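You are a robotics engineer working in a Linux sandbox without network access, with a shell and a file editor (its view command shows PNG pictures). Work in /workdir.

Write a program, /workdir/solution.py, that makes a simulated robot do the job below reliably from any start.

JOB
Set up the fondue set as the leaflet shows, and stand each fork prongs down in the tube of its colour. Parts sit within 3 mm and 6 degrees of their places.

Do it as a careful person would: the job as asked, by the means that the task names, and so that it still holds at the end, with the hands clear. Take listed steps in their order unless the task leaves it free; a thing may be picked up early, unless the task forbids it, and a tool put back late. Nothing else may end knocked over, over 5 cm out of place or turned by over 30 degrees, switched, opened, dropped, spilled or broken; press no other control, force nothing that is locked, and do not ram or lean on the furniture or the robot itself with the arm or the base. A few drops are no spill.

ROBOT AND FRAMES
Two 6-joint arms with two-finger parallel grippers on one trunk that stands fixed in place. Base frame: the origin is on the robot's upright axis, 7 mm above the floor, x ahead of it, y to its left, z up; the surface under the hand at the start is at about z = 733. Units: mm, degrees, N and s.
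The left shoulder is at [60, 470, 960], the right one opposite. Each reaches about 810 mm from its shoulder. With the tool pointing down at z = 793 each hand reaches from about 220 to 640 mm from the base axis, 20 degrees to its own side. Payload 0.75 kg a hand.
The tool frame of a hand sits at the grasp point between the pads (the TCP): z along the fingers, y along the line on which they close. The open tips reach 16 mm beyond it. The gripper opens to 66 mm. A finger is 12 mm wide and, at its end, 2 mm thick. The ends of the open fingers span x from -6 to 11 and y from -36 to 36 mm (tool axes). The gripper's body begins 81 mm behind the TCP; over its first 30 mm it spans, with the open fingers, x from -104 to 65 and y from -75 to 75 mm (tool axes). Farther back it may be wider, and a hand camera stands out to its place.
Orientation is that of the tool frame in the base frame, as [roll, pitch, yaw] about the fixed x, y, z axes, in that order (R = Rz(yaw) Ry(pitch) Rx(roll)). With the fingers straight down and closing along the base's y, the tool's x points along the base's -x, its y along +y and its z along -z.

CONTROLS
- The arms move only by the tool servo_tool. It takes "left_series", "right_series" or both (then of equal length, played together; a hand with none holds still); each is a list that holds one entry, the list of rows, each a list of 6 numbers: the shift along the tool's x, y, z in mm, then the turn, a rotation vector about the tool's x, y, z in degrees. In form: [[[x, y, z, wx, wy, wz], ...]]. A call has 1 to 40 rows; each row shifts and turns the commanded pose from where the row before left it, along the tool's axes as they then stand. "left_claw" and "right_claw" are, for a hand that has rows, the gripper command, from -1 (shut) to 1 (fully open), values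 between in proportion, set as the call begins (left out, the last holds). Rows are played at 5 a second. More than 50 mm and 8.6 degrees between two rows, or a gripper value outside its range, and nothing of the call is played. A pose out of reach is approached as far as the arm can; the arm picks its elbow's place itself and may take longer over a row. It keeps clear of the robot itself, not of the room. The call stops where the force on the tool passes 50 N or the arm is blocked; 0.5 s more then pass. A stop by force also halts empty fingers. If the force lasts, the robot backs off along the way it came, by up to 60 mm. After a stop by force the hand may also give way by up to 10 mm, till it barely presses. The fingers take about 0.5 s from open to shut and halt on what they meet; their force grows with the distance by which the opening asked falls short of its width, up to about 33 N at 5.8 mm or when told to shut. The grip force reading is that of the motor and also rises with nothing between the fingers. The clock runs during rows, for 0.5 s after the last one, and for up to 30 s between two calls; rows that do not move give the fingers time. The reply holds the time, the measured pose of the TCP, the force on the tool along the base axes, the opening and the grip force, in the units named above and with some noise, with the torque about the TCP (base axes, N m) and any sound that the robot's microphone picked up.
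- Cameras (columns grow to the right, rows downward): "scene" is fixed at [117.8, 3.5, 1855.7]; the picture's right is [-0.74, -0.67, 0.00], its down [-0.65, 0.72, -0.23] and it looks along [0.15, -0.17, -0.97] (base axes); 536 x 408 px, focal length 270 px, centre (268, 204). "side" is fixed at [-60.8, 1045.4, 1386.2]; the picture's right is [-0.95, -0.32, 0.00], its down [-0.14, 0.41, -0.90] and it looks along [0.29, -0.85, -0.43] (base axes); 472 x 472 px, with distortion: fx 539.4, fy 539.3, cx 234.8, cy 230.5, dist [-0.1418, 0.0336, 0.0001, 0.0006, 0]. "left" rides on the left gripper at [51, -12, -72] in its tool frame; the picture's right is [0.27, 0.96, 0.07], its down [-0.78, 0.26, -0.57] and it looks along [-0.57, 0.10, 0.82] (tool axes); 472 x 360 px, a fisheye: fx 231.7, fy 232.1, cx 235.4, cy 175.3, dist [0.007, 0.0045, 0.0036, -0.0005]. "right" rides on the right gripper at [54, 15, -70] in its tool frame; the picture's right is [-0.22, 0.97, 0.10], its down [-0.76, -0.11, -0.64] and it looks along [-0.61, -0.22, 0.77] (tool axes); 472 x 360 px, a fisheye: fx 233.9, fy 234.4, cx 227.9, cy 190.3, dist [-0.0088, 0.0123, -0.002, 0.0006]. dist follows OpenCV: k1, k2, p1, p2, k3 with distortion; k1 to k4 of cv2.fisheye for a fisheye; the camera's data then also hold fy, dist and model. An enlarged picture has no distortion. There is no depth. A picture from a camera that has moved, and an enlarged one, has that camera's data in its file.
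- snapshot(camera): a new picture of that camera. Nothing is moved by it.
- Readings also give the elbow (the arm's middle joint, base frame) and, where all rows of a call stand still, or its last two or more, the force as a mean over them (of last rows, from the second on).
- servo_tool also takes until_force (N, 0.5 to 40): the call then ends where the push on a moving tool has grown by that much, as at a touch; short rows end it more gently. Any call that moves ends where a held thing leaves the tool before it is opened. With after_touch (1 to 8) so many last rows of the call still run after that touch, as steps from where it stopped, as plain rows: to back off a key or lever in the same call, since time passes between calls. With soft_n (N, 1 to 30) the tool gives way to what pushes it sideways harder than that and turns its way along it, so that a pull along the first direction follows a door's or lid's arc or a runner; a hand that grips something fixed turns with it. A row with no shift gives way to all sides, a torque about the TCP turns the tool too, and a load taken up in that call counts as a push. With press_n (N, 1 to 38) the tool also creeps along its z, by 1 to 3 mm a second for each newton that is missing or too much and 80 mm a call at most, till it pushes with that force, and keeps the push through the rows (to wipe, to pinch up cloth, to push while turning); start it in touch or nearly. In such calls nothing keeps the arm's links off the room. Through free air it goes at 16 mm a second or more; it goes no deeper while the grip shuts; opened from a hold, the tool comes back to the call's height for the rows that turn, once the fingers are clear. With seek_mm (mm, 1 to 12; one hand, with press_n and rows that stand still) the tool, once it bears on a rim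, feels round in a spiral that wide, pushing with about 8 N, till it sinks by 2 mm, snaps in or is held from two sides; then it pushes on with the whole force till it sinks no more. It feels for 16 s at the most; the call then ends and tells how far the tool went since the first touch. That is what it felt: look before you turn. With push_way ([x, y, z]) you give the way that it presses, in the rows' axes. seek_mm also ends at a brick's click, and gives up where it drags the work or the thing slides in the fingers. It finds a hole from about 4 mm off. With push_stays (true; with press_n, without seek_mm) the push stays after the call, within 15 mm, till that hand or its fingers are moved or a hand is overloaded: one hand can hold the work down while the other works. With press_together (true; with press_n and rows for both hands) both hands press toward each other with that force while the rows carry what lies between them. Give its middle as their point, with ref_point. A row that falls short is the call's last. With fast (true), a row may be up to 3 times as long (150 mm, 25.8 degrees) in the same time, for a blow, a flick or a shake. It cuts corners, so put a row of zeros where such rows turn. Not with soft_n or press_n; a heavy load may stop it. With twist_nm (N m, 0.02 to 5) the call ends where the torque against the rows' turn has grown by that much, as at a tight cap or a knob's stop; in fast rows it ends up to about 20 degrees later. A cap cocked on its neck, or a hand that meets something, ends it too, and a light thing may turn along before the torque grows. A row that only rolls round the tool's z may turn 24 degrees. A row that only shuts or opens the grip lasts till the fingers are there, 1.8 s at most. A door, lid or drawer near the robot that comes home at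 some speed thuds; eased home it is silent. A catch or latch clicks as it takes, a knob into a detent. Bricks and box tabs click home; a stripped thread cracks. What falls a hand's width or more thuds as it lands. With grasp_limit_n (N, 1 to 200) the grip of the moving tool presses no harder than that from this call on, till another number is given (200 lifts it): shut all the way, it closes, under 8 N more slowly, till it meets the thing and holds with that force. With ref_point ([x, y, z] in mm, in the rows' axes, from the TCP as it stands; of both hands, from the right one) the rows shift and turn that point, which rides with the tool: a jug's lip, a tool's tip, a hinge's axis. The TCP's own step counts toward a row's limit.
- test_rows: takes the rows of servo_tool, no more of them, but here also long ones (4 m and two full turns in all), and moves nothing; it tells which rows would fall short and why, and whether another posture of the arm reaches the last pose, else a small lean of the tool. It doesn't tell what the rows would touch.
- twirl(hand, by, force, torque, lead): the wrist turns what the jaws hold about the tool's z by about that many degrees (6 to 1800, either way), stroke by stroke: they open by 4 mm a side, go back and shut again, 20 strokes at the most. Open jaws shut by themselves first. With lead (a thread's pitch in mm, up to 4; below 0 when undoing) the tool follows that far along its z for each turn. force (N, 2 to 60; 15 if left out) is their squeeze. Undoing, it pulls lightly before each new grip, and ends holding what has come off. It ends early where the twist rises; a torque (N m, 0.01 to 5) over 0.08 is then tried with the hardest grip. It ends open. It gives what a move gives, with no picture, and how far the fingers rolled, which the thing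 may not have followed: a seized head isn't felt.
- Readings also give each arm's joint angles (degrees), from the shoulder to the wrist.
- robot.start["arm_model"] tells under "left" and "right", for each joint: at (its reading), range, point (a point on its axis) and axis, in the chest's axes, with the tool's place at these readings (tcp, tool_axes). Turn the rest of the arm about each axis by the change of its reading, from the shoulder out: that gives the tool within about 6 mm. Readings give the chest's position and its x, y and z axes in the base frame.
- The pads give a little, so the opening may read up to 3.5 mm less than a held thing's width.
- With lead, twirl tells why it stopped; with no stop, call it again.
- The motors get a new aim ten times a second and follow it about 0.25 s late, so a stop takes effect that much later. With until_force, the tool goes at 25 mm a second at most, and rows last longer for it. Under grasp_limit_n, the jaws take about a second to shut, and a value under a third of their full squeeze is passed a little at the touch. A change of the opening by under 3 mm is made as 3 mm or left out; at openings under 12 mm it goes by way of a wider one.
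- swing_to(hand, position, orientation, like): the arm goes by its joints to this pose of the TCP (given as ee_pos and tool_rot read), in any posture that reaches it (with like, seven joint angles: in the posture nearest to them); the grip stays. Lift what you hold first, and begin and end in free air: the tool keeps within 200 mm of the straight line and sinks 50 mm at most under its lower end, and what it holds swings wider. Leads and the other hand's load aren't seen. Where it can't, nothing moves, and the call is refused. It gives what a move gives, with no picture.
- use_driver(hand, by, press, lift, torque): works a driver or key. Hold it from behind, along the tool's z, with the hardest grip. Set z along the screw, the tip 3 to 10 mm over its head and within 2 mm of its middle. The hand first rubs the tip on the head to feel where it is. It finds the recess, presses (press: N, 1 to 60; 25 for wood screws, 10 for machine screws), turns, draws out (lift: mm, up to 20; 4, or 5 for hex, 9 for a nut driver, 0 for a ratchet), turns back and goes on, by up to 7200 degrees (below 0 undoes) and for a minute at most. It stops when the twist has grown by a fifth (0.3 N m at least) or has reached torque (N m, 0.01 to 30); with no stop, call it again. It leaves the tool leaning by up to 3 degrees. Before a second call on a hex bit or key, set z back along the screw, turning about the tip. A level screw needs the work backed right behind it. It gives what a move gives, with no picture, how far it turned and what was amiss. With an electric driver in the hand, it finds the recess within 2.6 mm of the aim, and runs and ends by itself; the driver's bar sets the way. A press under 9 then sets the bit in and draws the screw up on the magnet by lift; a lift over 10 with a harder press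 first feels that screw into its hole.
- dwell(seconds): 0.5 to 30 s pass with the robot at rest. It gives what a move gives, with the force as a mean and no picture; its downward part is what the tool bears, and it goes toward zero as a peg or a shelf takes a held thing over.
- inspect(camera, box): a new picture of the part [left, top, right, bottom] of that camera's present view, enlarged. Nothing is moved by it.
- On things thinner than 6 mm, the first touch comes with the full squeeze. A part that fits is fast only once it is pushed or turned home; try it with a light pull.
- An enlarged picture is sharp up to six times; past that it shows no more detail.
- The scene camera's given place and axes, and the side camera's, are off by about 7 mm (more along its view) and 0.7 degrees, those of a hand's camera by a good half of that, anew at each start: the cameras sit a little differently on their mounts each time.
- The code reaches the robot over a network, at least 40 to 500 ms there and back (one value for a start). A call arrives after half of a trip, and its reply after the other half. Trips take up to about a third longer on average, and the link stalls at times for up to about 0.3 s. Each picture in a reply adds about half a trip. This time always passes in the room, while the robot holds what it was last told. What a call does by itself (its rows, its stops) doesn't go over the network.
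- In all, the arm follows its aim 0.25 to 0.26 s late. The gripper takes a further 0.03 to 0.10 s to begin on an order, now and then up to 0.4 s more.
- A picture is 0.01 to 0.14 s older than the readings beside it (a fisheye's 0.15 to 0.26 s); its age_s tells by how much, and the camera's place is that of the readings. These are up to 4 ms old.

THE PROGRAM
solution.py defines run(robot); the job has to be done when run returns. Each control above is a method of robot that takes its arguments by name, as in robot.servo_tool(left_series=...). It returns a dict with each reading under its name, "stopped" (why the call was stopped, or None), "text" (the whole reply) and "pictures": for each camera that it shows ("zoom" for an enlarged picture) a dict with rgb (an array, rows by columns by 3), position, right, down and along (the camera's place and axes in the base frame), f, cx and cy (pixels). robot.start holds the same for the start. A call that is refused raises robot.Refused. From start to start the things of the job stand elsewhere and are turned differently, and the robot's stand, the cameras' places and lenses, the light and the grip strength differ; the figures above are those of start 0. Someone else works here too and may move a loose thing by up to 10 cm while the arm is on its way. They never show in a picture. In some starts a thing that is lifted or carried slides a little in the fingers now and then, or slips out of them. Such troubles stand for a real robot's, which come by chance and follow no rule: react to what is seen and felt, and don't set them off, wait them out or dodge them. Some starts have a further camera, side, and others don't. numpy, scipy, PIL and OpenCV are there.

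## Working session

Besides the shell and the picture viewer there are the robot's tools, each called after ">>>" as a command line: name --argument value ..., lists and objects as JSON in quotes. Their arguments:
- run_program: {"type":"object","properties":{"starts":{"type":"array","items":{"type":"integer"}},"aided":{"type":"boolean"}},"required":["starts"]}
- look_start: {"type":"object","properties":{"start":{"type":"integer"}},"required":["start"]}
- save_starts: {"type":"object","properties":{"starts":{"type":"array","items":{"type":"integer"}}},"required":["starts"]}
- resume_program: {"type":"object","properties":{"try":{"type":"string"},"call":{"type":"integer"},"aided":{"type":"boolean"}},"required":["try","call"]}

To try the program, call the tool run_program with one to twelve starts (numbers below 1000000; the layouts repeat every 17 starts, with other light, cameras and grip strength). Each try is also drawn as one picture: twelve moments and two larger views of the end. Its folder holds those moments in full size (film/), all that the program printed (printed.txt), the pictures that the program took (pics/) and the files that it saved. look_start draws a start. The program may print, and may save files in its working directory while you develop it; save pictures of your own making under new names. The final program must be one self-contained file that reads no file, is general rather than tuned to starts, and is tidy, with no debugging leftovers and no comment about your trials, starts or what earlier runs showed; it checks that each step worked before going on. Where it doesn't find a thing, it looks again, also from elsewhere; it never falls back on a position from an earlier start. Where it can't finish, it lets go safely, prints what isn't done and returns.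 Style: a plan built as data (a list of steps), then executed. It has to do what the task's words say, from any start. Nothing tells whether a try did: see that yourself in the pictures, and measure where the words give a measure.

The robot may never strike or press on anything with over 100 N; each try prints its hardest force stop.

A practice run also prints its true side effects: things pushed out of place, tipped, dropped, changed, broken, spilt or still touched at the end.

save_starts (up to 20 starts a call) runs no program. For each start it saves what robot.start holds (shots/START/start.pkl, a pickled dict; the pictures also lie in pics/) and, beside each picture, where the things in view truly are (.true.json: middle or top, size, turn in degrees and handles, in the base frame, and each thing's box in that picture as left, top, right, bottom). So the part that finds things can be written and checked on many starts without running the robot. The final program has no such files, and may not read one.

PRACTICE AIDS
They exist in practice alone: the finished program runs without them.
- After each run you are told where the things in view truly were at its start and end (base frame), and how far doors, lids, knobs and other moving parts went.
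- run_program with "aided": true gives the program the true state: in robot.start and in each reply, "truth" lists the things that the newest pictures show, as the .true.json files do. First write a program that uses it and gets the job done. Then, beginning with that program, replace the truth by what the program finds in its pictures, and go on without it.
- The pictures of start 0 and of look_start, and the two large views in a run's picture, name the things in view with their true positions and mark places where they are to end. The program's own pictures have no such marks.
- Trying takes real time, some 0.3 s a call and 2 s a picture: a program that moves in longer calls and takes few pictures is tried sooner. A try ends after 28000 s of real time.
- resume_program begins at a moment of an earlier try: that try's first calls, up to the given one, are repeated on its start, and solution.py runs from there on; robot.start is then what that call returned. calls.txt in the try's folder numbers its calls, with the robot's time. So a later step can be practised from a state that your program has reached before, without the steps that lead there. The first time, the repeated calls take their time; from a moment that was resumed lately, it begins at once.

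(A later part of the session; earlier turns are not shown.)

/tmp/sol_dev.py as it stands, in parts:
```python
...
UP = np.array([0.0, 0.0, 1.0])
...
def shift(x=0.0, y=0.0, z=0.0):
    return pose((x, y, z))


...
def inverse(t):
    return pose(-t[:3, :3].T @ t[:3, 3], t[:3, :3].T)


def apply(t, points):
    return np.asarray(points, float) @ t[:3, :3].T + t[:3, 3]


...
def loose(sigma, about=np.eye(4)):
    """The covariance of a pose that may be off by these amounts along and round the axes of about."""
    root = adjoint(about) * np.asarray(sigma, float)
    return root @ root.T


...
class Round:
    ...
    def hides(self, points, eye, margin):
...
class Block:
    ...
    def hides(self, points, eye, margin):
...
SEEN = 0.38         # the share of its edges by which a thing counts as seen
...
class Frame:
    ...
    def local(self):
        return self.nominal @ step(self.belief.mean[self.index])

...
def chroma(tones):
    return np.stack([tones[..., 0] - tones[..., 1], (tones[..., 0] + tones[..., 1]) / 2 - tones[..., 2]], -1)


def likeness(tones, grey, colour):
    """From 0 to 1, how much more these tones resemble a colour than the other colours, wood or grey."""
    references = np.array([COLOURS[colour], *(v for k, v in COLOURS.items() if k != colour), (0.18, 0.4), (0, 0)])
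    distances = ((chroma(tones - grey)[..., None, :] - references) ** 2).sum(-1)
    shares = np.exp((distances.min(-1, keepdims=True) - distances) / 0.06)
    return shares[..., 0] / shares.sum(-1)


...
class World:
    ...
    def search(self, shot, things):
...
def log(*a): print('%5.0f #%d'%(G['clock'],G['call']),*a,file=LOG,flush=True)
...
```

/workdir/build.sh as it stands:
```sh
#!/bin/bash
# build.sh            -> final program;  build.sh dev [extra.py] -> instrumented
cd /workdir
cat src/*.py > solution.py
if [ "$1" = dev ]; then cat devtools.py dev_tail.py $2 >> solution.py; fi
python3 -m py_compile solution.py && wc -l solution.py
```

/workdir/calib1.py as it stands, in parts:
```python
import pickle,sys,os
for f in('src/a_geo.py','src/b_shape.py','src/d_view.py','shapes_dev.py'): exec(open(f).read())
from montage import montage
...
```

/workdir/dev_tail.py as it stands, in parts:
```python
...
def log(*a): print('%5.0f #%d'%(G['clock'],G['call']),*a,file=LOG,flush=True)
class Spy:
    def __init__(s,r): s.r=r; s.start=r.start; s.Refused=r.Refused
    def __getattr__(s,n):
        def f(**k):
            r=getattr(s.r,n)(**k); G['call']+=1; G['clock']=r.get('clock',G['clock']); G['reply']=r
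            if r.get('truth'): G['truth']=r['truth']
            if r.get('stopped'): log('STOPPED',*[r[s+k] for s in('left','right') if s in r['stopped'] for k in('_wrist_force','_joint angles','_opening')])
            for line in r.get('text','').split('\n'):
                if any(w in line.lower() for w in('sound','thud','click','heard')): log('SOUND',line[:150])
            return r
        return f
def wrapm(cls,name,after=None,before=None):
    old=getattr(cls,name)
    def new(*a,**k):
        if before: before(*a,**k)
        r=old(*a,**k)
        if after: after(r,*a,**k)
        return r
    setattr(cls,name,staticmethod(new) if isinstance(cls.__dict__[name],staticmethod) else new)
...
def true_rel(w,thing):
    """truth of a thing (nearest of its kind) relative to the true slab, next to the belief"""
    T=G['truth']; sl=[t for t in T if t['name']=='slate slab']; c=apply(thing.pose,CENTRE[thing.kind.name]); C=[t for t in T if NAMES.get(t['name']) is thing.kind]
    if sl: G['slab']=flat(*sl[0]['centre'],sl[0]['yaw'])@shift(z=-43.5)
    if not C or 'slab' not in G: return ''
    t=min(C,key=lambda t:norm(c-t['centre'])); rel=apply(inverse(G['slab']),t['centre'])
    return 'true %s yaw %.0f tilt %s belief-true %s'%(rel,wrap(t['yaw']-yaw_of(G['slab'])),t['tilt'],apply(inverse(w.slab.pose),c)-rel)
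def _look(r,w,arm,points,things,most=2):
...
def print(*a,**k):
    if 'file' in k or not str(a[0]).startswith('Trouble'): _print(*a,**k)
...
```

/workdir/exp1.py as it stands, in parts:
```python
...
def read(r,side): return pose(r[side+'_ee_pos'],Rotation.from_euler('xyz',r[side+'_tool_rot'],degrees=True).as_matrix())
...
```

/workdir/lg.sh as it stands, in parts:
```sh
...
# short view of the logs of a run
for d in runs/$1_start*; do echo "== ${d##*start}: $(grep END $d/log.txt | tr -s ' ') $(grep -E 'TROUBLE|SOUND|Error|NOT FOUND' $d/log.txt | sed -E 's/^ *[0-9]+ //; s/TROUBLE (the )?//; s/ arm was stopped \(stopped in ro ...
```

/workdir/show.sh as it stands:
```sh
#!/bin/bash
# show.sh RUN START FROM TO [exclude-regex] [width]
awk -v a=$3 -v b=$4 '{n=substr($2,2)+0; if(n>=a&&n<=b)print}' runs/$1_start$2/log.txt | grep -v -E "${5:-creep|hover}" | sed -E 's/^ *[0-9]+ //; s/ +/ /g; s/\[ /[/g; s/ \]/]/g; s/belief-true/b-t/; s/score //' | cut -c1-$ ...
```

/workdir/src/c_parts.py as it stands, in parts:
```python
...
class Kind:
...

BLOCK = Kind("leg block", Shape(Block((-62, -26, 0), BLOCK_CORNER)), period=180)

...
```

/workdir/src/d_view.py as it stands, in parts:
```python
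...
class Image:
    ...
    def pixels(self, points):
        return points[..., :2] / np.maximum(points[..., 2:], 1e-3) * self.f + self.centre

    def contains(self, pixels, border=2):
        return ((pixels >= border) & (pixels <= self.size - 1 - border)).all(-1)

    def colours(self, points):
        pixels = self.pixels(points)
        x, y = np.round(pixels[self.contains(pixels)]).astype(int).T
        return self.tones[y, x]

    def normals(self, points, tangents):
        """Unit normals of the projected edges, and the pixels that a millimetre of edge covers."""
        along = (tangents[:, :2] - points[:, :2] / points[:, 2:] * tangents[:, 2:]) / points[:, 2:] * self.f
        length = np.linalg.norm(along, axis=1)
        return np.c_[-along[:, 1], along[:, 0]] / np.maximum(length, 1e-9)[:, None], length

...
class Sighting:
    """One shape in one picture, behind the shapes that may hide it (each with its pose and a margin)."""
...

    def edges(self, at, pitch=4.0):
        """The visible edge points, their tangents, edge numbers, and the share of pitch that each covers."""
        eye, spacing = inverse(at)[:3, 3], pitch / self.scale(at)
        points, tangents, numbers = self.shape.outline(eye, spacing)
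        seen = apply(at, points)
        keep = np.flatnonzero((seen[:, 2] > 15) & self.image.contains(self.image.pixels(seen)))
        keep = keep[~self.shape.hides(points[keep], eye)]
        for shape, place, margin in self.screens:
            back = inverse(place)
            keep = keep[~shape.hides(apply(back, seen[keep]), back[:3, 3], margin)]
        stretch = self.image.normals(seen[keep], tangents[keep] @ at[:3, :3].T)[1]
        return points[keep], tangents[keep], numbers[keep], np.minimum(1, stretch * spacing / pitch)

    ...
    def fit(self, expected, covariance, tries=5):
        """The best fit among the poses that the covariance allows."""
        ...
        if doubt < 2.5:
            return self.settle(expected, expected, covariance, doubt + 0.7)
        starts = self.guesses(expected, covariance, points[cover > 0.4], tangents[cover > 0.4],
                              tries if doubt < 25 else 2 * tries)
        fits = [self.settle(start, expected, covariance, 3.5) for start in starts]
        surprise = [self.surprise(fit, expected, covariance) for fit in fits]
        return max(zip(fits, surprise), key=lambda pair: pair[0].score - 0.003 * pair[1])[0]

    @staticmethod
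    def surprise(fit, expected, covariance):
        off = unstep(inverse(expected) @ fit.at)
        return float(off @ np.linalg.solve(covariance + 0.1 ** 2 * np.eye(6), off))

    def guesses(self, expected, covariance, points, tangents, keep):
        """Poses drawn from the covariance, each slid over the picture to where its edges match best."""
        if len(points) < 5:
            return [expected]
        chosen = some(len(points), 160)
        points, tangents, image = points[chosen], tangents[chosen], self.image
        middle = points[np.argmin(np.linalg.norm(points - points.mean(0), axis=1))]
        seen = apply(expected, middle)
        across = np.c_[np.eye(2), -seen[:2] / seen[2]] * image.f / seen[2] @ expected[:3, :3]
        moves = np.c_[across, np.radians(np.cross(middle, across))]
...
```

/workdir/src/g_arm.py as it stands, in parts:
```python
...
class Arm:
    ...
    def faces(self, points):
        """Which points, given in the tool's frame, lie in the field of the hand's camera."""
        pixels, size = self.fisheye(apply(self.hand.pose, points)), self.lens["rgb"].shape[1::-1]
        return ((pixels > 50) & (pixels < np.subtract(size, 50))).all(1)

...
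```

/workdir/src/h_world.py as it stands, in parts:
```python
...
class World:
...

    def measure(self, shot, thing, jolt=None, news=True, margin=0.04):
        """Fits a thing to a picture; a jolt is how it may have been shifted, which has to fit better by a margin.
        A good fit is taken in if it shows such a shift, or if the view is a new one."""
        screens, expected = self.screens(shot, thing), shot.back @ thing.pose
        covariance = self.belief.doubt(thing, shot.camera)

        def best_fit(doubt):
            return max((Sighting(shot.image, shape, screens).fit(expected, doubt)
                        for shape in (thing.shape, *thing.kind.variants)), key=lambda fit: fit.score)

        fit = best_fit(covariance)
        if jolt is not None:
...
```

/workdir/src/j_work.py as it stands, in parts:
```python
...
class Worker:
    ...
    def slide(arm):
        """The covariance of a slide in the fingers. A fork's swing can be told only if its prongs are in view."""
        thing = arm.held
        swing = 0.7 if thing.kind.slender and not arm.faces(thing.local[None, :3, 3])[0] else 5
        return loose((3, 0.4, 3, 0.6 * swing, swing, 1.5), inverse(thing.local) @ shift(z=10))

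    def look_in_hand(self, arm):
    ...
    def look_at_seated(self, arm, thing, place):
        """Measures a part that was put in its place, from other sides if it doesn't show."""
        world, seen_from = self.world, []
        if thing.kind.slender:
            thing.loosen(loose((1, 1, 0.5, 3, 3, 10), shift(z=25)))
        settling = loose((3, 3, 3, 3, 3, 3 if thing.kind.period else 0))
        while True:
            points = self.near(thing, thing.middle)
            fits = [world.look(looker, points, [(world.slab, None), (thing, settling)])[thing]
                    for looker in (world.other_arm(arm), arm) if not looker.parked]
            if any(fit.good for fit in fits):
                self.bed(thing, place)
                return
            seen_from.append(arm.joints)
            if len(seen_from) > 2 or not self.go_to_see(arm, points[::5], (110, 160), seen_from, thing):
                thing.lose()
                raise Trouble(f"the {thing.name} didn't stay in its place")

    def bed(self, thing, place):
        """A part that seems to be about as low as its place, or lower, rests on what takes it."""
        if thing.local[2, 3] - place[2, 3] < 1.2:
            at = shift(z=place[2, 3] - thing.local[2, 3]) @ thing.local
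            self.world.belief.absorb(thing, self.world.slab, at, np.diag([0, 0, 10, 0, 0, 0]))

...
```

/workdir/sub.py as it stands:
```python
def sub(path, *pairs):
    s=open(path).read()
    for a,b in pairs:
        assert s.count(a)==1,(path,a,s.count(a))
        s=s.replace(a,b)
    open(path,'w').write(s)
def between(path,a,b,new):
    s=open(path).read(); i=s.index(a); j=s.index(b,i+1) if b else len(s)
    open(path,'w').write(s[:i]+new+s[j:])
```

```bash
cd /workdir && cat > t_cv.py <<'E'
import glob,re,sys,numpy as np
for r in sys.argv[1:]:
  for f in sorted(glob.glob('runs/%s_start*/log.txt'%r)):
    L=[l for l in open(f) if 'cover' in l and ('DONE' in l or 'FINAL' in l) and 'true [' in l]
    if len(L)<2 or 'FINAL' not in L[-1]: continue
    P=[np.array(re.search(r' true \[(.*?)\]',l)[1].split(),float) for l in L[-2:]]
    S=[x for l in open(f) if 'survey' in l for x in re.findall(r'cove\* (0\.\d+)',l)]
    d=np.hypot(*(P[1]-P[0])[:2])
    if d>0.9: print(f[5:-8],'%.1f'%d,' '.join(s[1:] for s in S[:8]))
    else: print('.',end='')
E
python3 t_cv.py 042 041 040 039 038 037 036 035; ./show.sh 038 49 506 577 "creep|pic|hover|slab tilt" 120 | head -40
```

```text
042_start52 2.9 .59 .60 .56 .56 .53 .00 .00 .00
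042_start53 2.0 .64 .63 .65 .64 .42 .45 .44 .44
042_start54 1.0 .67 .67 .68 .68 .64 .70 .72 .70
..042_start57 1.9 .67 .67 .67 .67 .62 .80 .81 .80
042_start58 1.5 .64 .66 .68 .64 .54 .53 .52 .88
............041_start50 1.3 .71 .71 .70 .70 .52 .88
......038_start46 0.9 .67 .67 .67 .67 .67 .67 .67 .67
.038_start49 4.0 .73 .74 .73 .75 .17 .17 .11
..036_start38 1.1 .65 .65 .65 .65 .63 .60 .76 .60
..036_start41 1.0 .62 .54 .54 .54 .55 .50 .83 .84
...........#506 survey slab 0.60/2681, leaf 0.64/1693, caqu 0.68/1349, ring 0.74/1117, rest 0.64/677, bloc 0.65/553, cove* 0.75/712
#506 MOVE iron ring left cost 11.3 grasp 107 final real 650
#507 travel left err [0.2 0.8 1.8] q [-8 34 102 -62 14 -107] open 42.0
#510 iron ring tilt 0.1 true [-334.2 10.2 14.5] yaw -134 tilt 0 b-t [-0.4 1. -0.6]
#515 iron ring tilt 0.1 true [-334.2 10.2 14.5] yaw -134 tilt 0 b-t [-0.3 1.1 -0.6]
#519 sink [-1. 0.1 -1.5]
#520 grip 0 -> 26.4 25.3
#521 straight err [1.5 1.1 0.6] 0.7 open 26.0
#524 iron ring tilt 3.0 true [-337.3 14.1 56.5] yaw -133 tilt 3 b-t [1. 1.4 -0.1]
#528 travel left err [-0.7 -1.6 3.2] q [-44 44 65 24 38 132] open 26.0
#529 travel right err [0.1 0.4 1.1] q [14 49 62 66 79 12] open 22.8
#532 iron ring tilt 0.2 true [-45. 1.2 117.5] yaw -119 tilt 15 b-t [1.5 -1.9 19.4]
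#534 iron ring tilt 1.7 true [-45. 1.2 117.5] yaw -119 tilt 15 b-t [1.8 -0.4 10.3]
#539 iron ring tilt 10.0 true [-46. -0.8 110.5] yaw -120 tilt 10 b-t [0.7 0.4 -0.5]
#541 iron ring tilt 10.0 true [-46. -0.8 110.5] yaw -120 tilt 10 b-t [1. 0.2 -0.1]
#552 sink [1.2 -0.4 1.9]
#554 iron ring tilt 0.9 true [-45. 0.2 100.5] yaw -121 tilt 1 b-t [0.8 0.7 -0.8]
#556 iron ring tilt 1.0 true [-45. 0.2 100.5] yaw -121 tilt 1 b-t [0.7 0.5 -0.7]
#556 entered True 1.3 1.0
#559 sink [-0. -0.7 1.1]
#561 iron ring tilt 0.4 true [-44. 0.2 99.5] yaw -120 tilt 0 b-t [0.5 0. -0.3]
#563 iron ring tilt 0.4 true [-44. 0.2 99.5] yaw -120 tilt 0 b-t [0.3 -0. -0.1]
#568 sink [1.2 -0.6 0.8]
#570 iron ring tilt 1.3 true [-45. 0.2 100.5] yaw -120 tilt 1 b-t [0.7 0.6 -0.9]
#572 iron ring tilt 1.3 true [-45. 0.2 100.5] yaw -120 tilt 1 b-t [0.6 0.6 -0.6]
#573 grip 38.0 -> 38.0 0.0
#574 straight err [-0.4 -0.3 -0.8] 0.5 open 38.0
#576 iron ring tilt 0.2 true [-45. 0.2 99.5] yaw -120 tilt 0 b-t [0.7 0.3 -0.5]
#577 iron ring tilt 0.2 true [-45. 0.2 99.5] yaw -120 tilt 0 b-t [0.5 0.3 -0.6]
#577 DONE iron ring error 0.26 [0.7 -0.2 -0.6 -0.2 -0.1 119.9] true [-45. 0.2 99.5] yaw -120 tilt 0 b-t [0.5 0.3 -0.6]
```

```bash
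cd /workdir && for s in 52 53 57; do echo == $s; grep -E "survey.*cove\*|DONE burner cover|TROUBLE|FINAL.*(cover)" runs/042_start$s/log.txt | sed -E 's/^ *[0-9]+ //; s/ +/ /g; s/\[ /[/g; s/ \]/]/g; s/belief-true/b-t/; s/burner //; s/leaf.*bloc [^,]*,//; s/, tin.*//' | cut -c1-125 | grep -E "MOVED|DONE|FINAL|TROUBLE"; grep -E "iron ring tilt" runs/042_start$s/log.txt | awk '{for(i=1;i<=NF;i++) if($i=="tilt") t=$(i+1); printf "%s ",t}'; echo; done
```

```text
== 52
#228 DONE cover error 0.59 [-0.9 -1.4 -1.1 -0. -0.1 -0.5] true [-37.8 -28.8 46.5] yaw 15 tilt 0 b-t [-0.9 1.1 -1.1]
#968 FINAL cover tries 1 error 0.59 true [-35.9 -26.6 46.5] yaw 15 tilt 0 b-t [-2.8 -1.1 -1.1]
0 0 1 6 7 7 7 8 1 1 1 1 0 0 0 0 0 0 
== 53
#39 TROUBLE the slab isn't where it was
#277 DONE cover error 0.50 [-0. -1.5 -1. -0. -0. -0.] true [-37.3 -28.3 46.5] yaw 15 tilt 0 b-t [-0.3 0.8 -1.]
#401 survey slab 0.69/2677,  cove* 0.65/710 MOVED 1.4 2.2, cup* 0.75/147 MOVED 0.1 0.7
#467 DONE cover error 0.18 [-0.4 0. -1.1 0. -0. -0.] true [-38.1 -27.1 46.5] yaw 15 tilt 0 b-t [-0.4 1. -1.1]
#1077 FINAL cover tries 2 error 0.18 true [-37.6 -25.2 46.5] yaw 15 tilt 0 b-t [-0.8 -1. -1.1]
0 0 5 5 8 8 8 8 1 1 1 1 1 1 1 1 0 0 
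== 57
#299 DONE cover error 0.55 [-1.6 -0.3 -0.9 0.1 0. 0.6] true [-38.6 -27.5 46.5] yaw 16 tilt 0 b-t [-0.6 0.7 -0.9]
#406 survey slab 0.57/2727,  cove* 0.67/752 MOVED 2.7 0.8, cup* 0.61/139
#1088 FINAL cover tries 1 error 0.65 true [-36.7 -27.7 46.5] yaw 15 tilt 0 b-t [-0.3 0.1 -0.9]
0 0 0 1 1 1 1 1 1 0 0 0 0 
```

```bash
cd /workdir && python3 - <<'E'
from sub import sub
sub('dev_tail.py',("""            if r.get('truth'): G['truth']=r['truth']
""","""            if r.get('truth'): G['truth']=r['truth']; watch(n)
"""),("""class Spy:""","""def watch(n):
    w=G.get('w'); T={t['name']:t for t in G['truth']}
    for name,th in ((('burner cover',w.cover),('burner cup',w.cup),('small caquelon',w.pot),('slate slab',w.cup)) if w else ()):
        if not th.seated: G.pop(name,None)
        elif name in T:
            p=np.r_[T[name]['centre'],T[name]['yaw']]
            if name in G and np.abs(p-G[name]).sum()>0: log('SHIFT',name,p-G[name],n,'since',G[name+'#'])
            G[name]=p; G[name+'#']=G['call']
class Spy:"""))
sub('src/h_world.py',('''        def best_fit(doubt):
            return max((Sighting(shot.image, shape, screens).fit(expected, doubt)
                        for shape in (thing.shape, *thing.kind.variants)), key=lambda fit: fit.score)
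''','''        def best_fit(doubt):
            best = max((Sighting(shot.image, shape, screens).fit(expected, doubt)
                        for shape in (thing.shape, *thing.kind.variants)), key=lambda fit: fit.score)
            return replace(best, score=0.0) if thing.colour and self.miscoloured(shot, thing, best, screens) else best
'''),('''    def measure(self, shot, thing, jolt=None, news=True, margin=0.04):''','''    @staticmethod
    def miscoloured(shot, fork, fit, screens):
        """Whether the place of a fork's cap is in view and lacks its colour."""
        tones = shot.image.colours(apply(fit.at, CAP[Sighting(shot.image, fork.shape, screens).in_view(fit.at, CAP)]))
        return len(tones) > len(CAP) / 2 and likeness(tones, 0, fork.colour).max() < 0.2

    def measure(self, shot, thing, jolt=None, news=True, margin=0.04):'''))
sub('src/d_view.py',('''        seen = apply(at, points)
        keep = np.flatnonzero((seen[:, 2] > 15) & self.image.contains(self.image.pixels(seen)))
        keep = keep[~self.shape.hides(points[keep], eye)]
        for shape, place, margin in self.screens:
            back = inverse(place)
            keep = keep[~shape.hides(apply(back, seen[keep]), back[:3, 3], margin)]
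        stretch = self.image.normals(seen[keep], tangents[keep] @ at[:3, :3].T)[1]
''','''        keep = self.in_view(at, points)
        keep = keep[~self.shape.hides(points[keep], eye)]
        stretch = self.image.normals(apply(at, points[keep]), tangents[keep] @ at[:3, :3].T)[1]
'''),('''    def edges(self, at, pitch=4.0):''','''    def in_view(self, at, points):
        """The indices of those points of the shape that lie in the picture and behind nothing else."""
        seen = apply(at, points)
        keep = np.flatnonzero((seen[:, 2] > 15) & self.image.contains(self.image.pixels(seen)))
        for shape, place, margin in self.screens:
            back = inverse(place)
            keep = keep[~shape.hides(apply(back, seen[keep]), back[:3, 3], margin)]
        return keep

    def edges(self, at, pitch=4.0):'''))
sub('src/c_parts.py',('''BLOCK = Kind("leg block"''','''CAP = np.outer(range(184, 203, 2), UP)      # points of a fork's coloured end

BLOCK = Kind("leg block"'''))
E
cat >> dev_tail.py <<'E'
def _mc(r,shot,fork,fit,screens):
    t=shot.image.colours(apply(fit.at,CAP[Sighting(shot.image,fork.shape,screens).in_view(fit.at,CAP)]))
    if len(t)>5 and fit.good and likeness(t,0,fork.colour).max()<.7: log('COLOUR',fork.colour,r,'%.2f'%likeness(t,0,fork.colour).max(),'score %.2f'%fit.score,len(t),chroma(np.median(t,0))*10,'hand' if shot.arm else 'top')
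wrapm(World,'miscoloured',_mc)
E
cat > t_fd.py <<'E'
# disagreement between successive fits of a held fork near its tube
import glob,re,sys,numpy as np
for r in sys.argv[1:]:
  H=[];S=[];n=[]
  for f in sorted(glob.glob('runs/%s_start*/log.txt'%r)):
    L=open(f).read().split('\n'); k=0
    for i,l in enumerate(L):
        if 'hover 72.5' in l: k+=1
        if 'DONE' in l and 'fork' in l: n.append(k); k=0
        m=re.search(r'fork tilt ([\d.]+) true \[(.*?)\] yaw \S+ tilt (\d+) belief-true \[(.*?)\]',l)
        if not m or int(m[3])>20 or not 190<float(m[2].split()[2])<225: continue
        p=re.search(r'fork score ([\d.]+) len (\d+) d \[(.*?)\]',L[i-1])
        if not p or float(p[1])<.38: continue
        e=np.array(m[4].split(),float); d=np.array(p[3].split(),float)
        row=(float(p[1]),int(p[2]),np.hypot(*e[:2]),abs(float(m[1])-int(m[3])),np.hypot(*d[3:5]))
        if 'inhand' not in l: S.append(row)
        elif 'slab' not in L[i-2]: H.append(row)
  np.set_printoptions(precision=2,suppress=True)
  for nm,A in(('hand',H),('spot',S)): print(r,nm,len(A),'score,len,xy err,tilt err,turn: med',np.median(A,0),'90%',np.percentile(A,90,axis=0))
  print('offers',n)
E
python3 t_fd.py 042
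```

```text
042 hand 95 score,len,xy err,tilt err,turn: med [  0.83 105.     1.28   0.5    1.36] 90% [  0.94 145.     4.03   1.26   2.91]
042 spot 127 score,len,xy err,tilt err,turn: med [  0.64 270.     1.14   0.6    1.53] 90% [  0.82 314.4    2.61   2.3    3.3 ]
offers [1, 1, 1, 1, 1, 2, 1, 1, 6, 1, 1, 1, 2, 1, 1, 3, 3, 1, 1, 1, 1, 1, 1, 1, 2, 1, 1, 1, 1, 15, 3, 2, 1, 1, 1, 1, 1, 2, 1, 5, 1, 1, 1, 1, 1, 1, 1, 1]
```

```bash
cd /workdir && awk '/MOVE green fork.*final/{on=1} on{print} /TROUBLE/{if(on)exit}' runs/042_start59/log.txt | grep -v -E "creep|slab score|slab tilt|hover|len 0 " | sed -E 's/^ *[0-9]+ //; s/ +/ /g; s/\[ /[/g; s/ \]/]/g; s/belief-true/b-t/; s/score //; s/green fork//' | cut -c1-150 | sed -n '1p;9,40p'
```

```text
#735 MOVE  right cost 0.2 grasp 3 final real 1173
#748 straight err [0.9 0.6 -0.1] 0.3 open 11.2
#750 pic 207  0.90 len 108 d [-0.2 -0.4 -0.4 0. 0. -0.4] 
#750  tilt 90.0 true [-141.5 -179.2 51.5] yaw -150 tilt 90 b-t [-1.7 0.4 -1.7] inhand [-149.5 1. 56.5] sd [0.8 0.5 0.3]
#751 travel right err [1.5 -0.5 1.8] q [11 36 74 77 67 76] open 11.2
#752 travel left err [0.2 2. -2.1] q [-71 47 66 82 45 -22] open 23.1
#755 pic 209  0.82 len 110 d [0.9 -0. 0. -0.1 -0.8 -1.6] 
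#755  tilt 0.7 true [113.1 23.3 216.5] yaw -14 tilt 1 b-t [0.5 -0.7 -1.1] inhand [-150. 0.8 54.3] sd [0.8 0.5 0.3]
#756 pic 210  0.50 len 263 d [-0.6 0.1 0.5 -0. 0.6 0.5] 
#756  tilt 0.3 true [113.1 23.3 216.5] yaw -14 tilt 1 b-t [-0. -0.4 -0.6]
#757  tilt 0.3 true [113.1 23.3 216.5] yaw -14 tilt 1 b-t [-0.6 -0.8 -0.5] inhand [-149.4 0.6 56.] sd [0.2 0.3 0.1]
#761 pic 212  0.83 len 110 d [0.9 -0.1 -0.2 -0. -0.8 -0.5] 
#761  tilt 1.1 true [113. 22.3 195.5] yaw -13 tilt 0 b-t [-0.8 -1. -0.4] inhand [-150.2 0.5 53.8] sd [0.6 0.4 0.2]
#762 pic 213  0.62 len 274 d [0.4 1.6 1.3 1.6 0.2 2.3] 
#762  tilt 1.6 true [113. 22.3 195.5] yaw -13 tilt 1 b-t [-0.1 0.3 0.9]
#763  tilt 1.6 true [112. 22.4 195.5] yaw -13 tilt 1 b-t [0.9 0.1 0.9] inhand [-148.9 4.6 53.5] sd [1. 1.7 0.6]
#770 sink [0.8 0.6 70.3]
#773 pic 215  0.82 len 111 d [-0.5 -1.5 -1.2 -1.6 -0. -2.6] 
#773  tilt 1.3 true [111.7 20.4 199.5] yaw -15 tilt 2 b-t [-0.4 -0.7 -1.4] inhand [-150. 0.4 54.3] sd [0.6 0.4 0.2]
#774 pic 216  0.61 len 276 d [0.6 1.4 1.9 1.4 0.1 2.9] 
#774  tilt 0.4 true [111.7 20.4 199.5] yaw -15 tilt 2 b-t [0.5 0.4 0.5]
#775  tilt 0.4 true [111.7 20.4 199.5] yaw -15 tilt 2 b-t [0.4 0.3 0.5] inhand [-148.2 4.2 53.4] sd [0.8 1.6 0.4]
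#779 sink [0.3 1. 71.1]
#784 pic 218  0.84 len 113 d [-0.2 -1.4 -1.9 -1.4 -0.5 -2.9] 
#784  tilt 1.5 true [111.9 21.4 196.5] yaw -16 tilt 2 b-t [-0.3 -0.9 -1.6] inhand [-150.3 0.4 53.3] sd [0.6 0.4 0.2]
#785 pic 219  0.60 len 275 d [0.2 1.8 1.6 1.8 0.3 2.2] 
#785  tilt 0.4 true [111.9 21.4 196.5] yaw -16 tilt 2 b-t [0.4 0.6 0.]
#786  tilt 0.4 true [111.9 21.4 196.5] yaw -16 tilt 2 b-t [0.3 0.5 0.] inhand [-148.7 5.2 53.] sd [0.8 1.6 0.5]
#795 sink [2.3 0.8 69.2]
#798 pic 221  0.85 len 108 d [0.4 -1.4 -1.6 -1.6 -0.8 -2.] 
#798  tilt 1.9 true [110.9 21.5 195.5] yaw -15 tilt 3 b-t [0.9 -1.3 -1.4] inhand [-150.8 1. 51.8] sd [0.8 0.5 0.3]
#799 pic 222  0.59 len 278 d [-0.3 1.8 1.4 1.8 0.7 1.7] 
#799  tilt 0.2 true [110.9 21.5 195.5] yaw -15 tilt 3 b-t [1.1 0.5 0.]
```

```bash
cd /workdir && python3 - <<'E'
from sub import sub
sub('src/j_work.py',('''        swing = 0.7 if thing.kind.slender and not arm.faces(thing.local[None, :3, 3])[0] else 5
        return loose((3, 0.4, 3, 0.6 * swing, swing, 1.5), inverse(thing.local) @ shift(z=10))
''','''        turns = (1, 5 if arm.faces(thing.local[None, :3, 3])[0] else 0.7, 1) if thing.kind.slender else (3, 5, 1.5)
        return loose((3, 0.4, 3, *turns), inverse(thing.local) @ shift(z=10))
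'''),('''        """Measures a part that was put in its place, from other sides if it doesn't show."""''','''        """Measures a part that was put in its place, from other sides if a camera misses it."""'''),
('''            if any(fit.good for fit in fits):
                self.bed(thing, place)''','''            disputed = any(fit.score < SEEN / 2 and not fit.hidden for fit in fits) and not seen_from
            if any(fit.good for fit in fits) and not disputed:
                self.bed(thing, place)'''))
E
awk 'length>120' src/*.py; ./build.sh dev
```

```text
2623 solution.py
```

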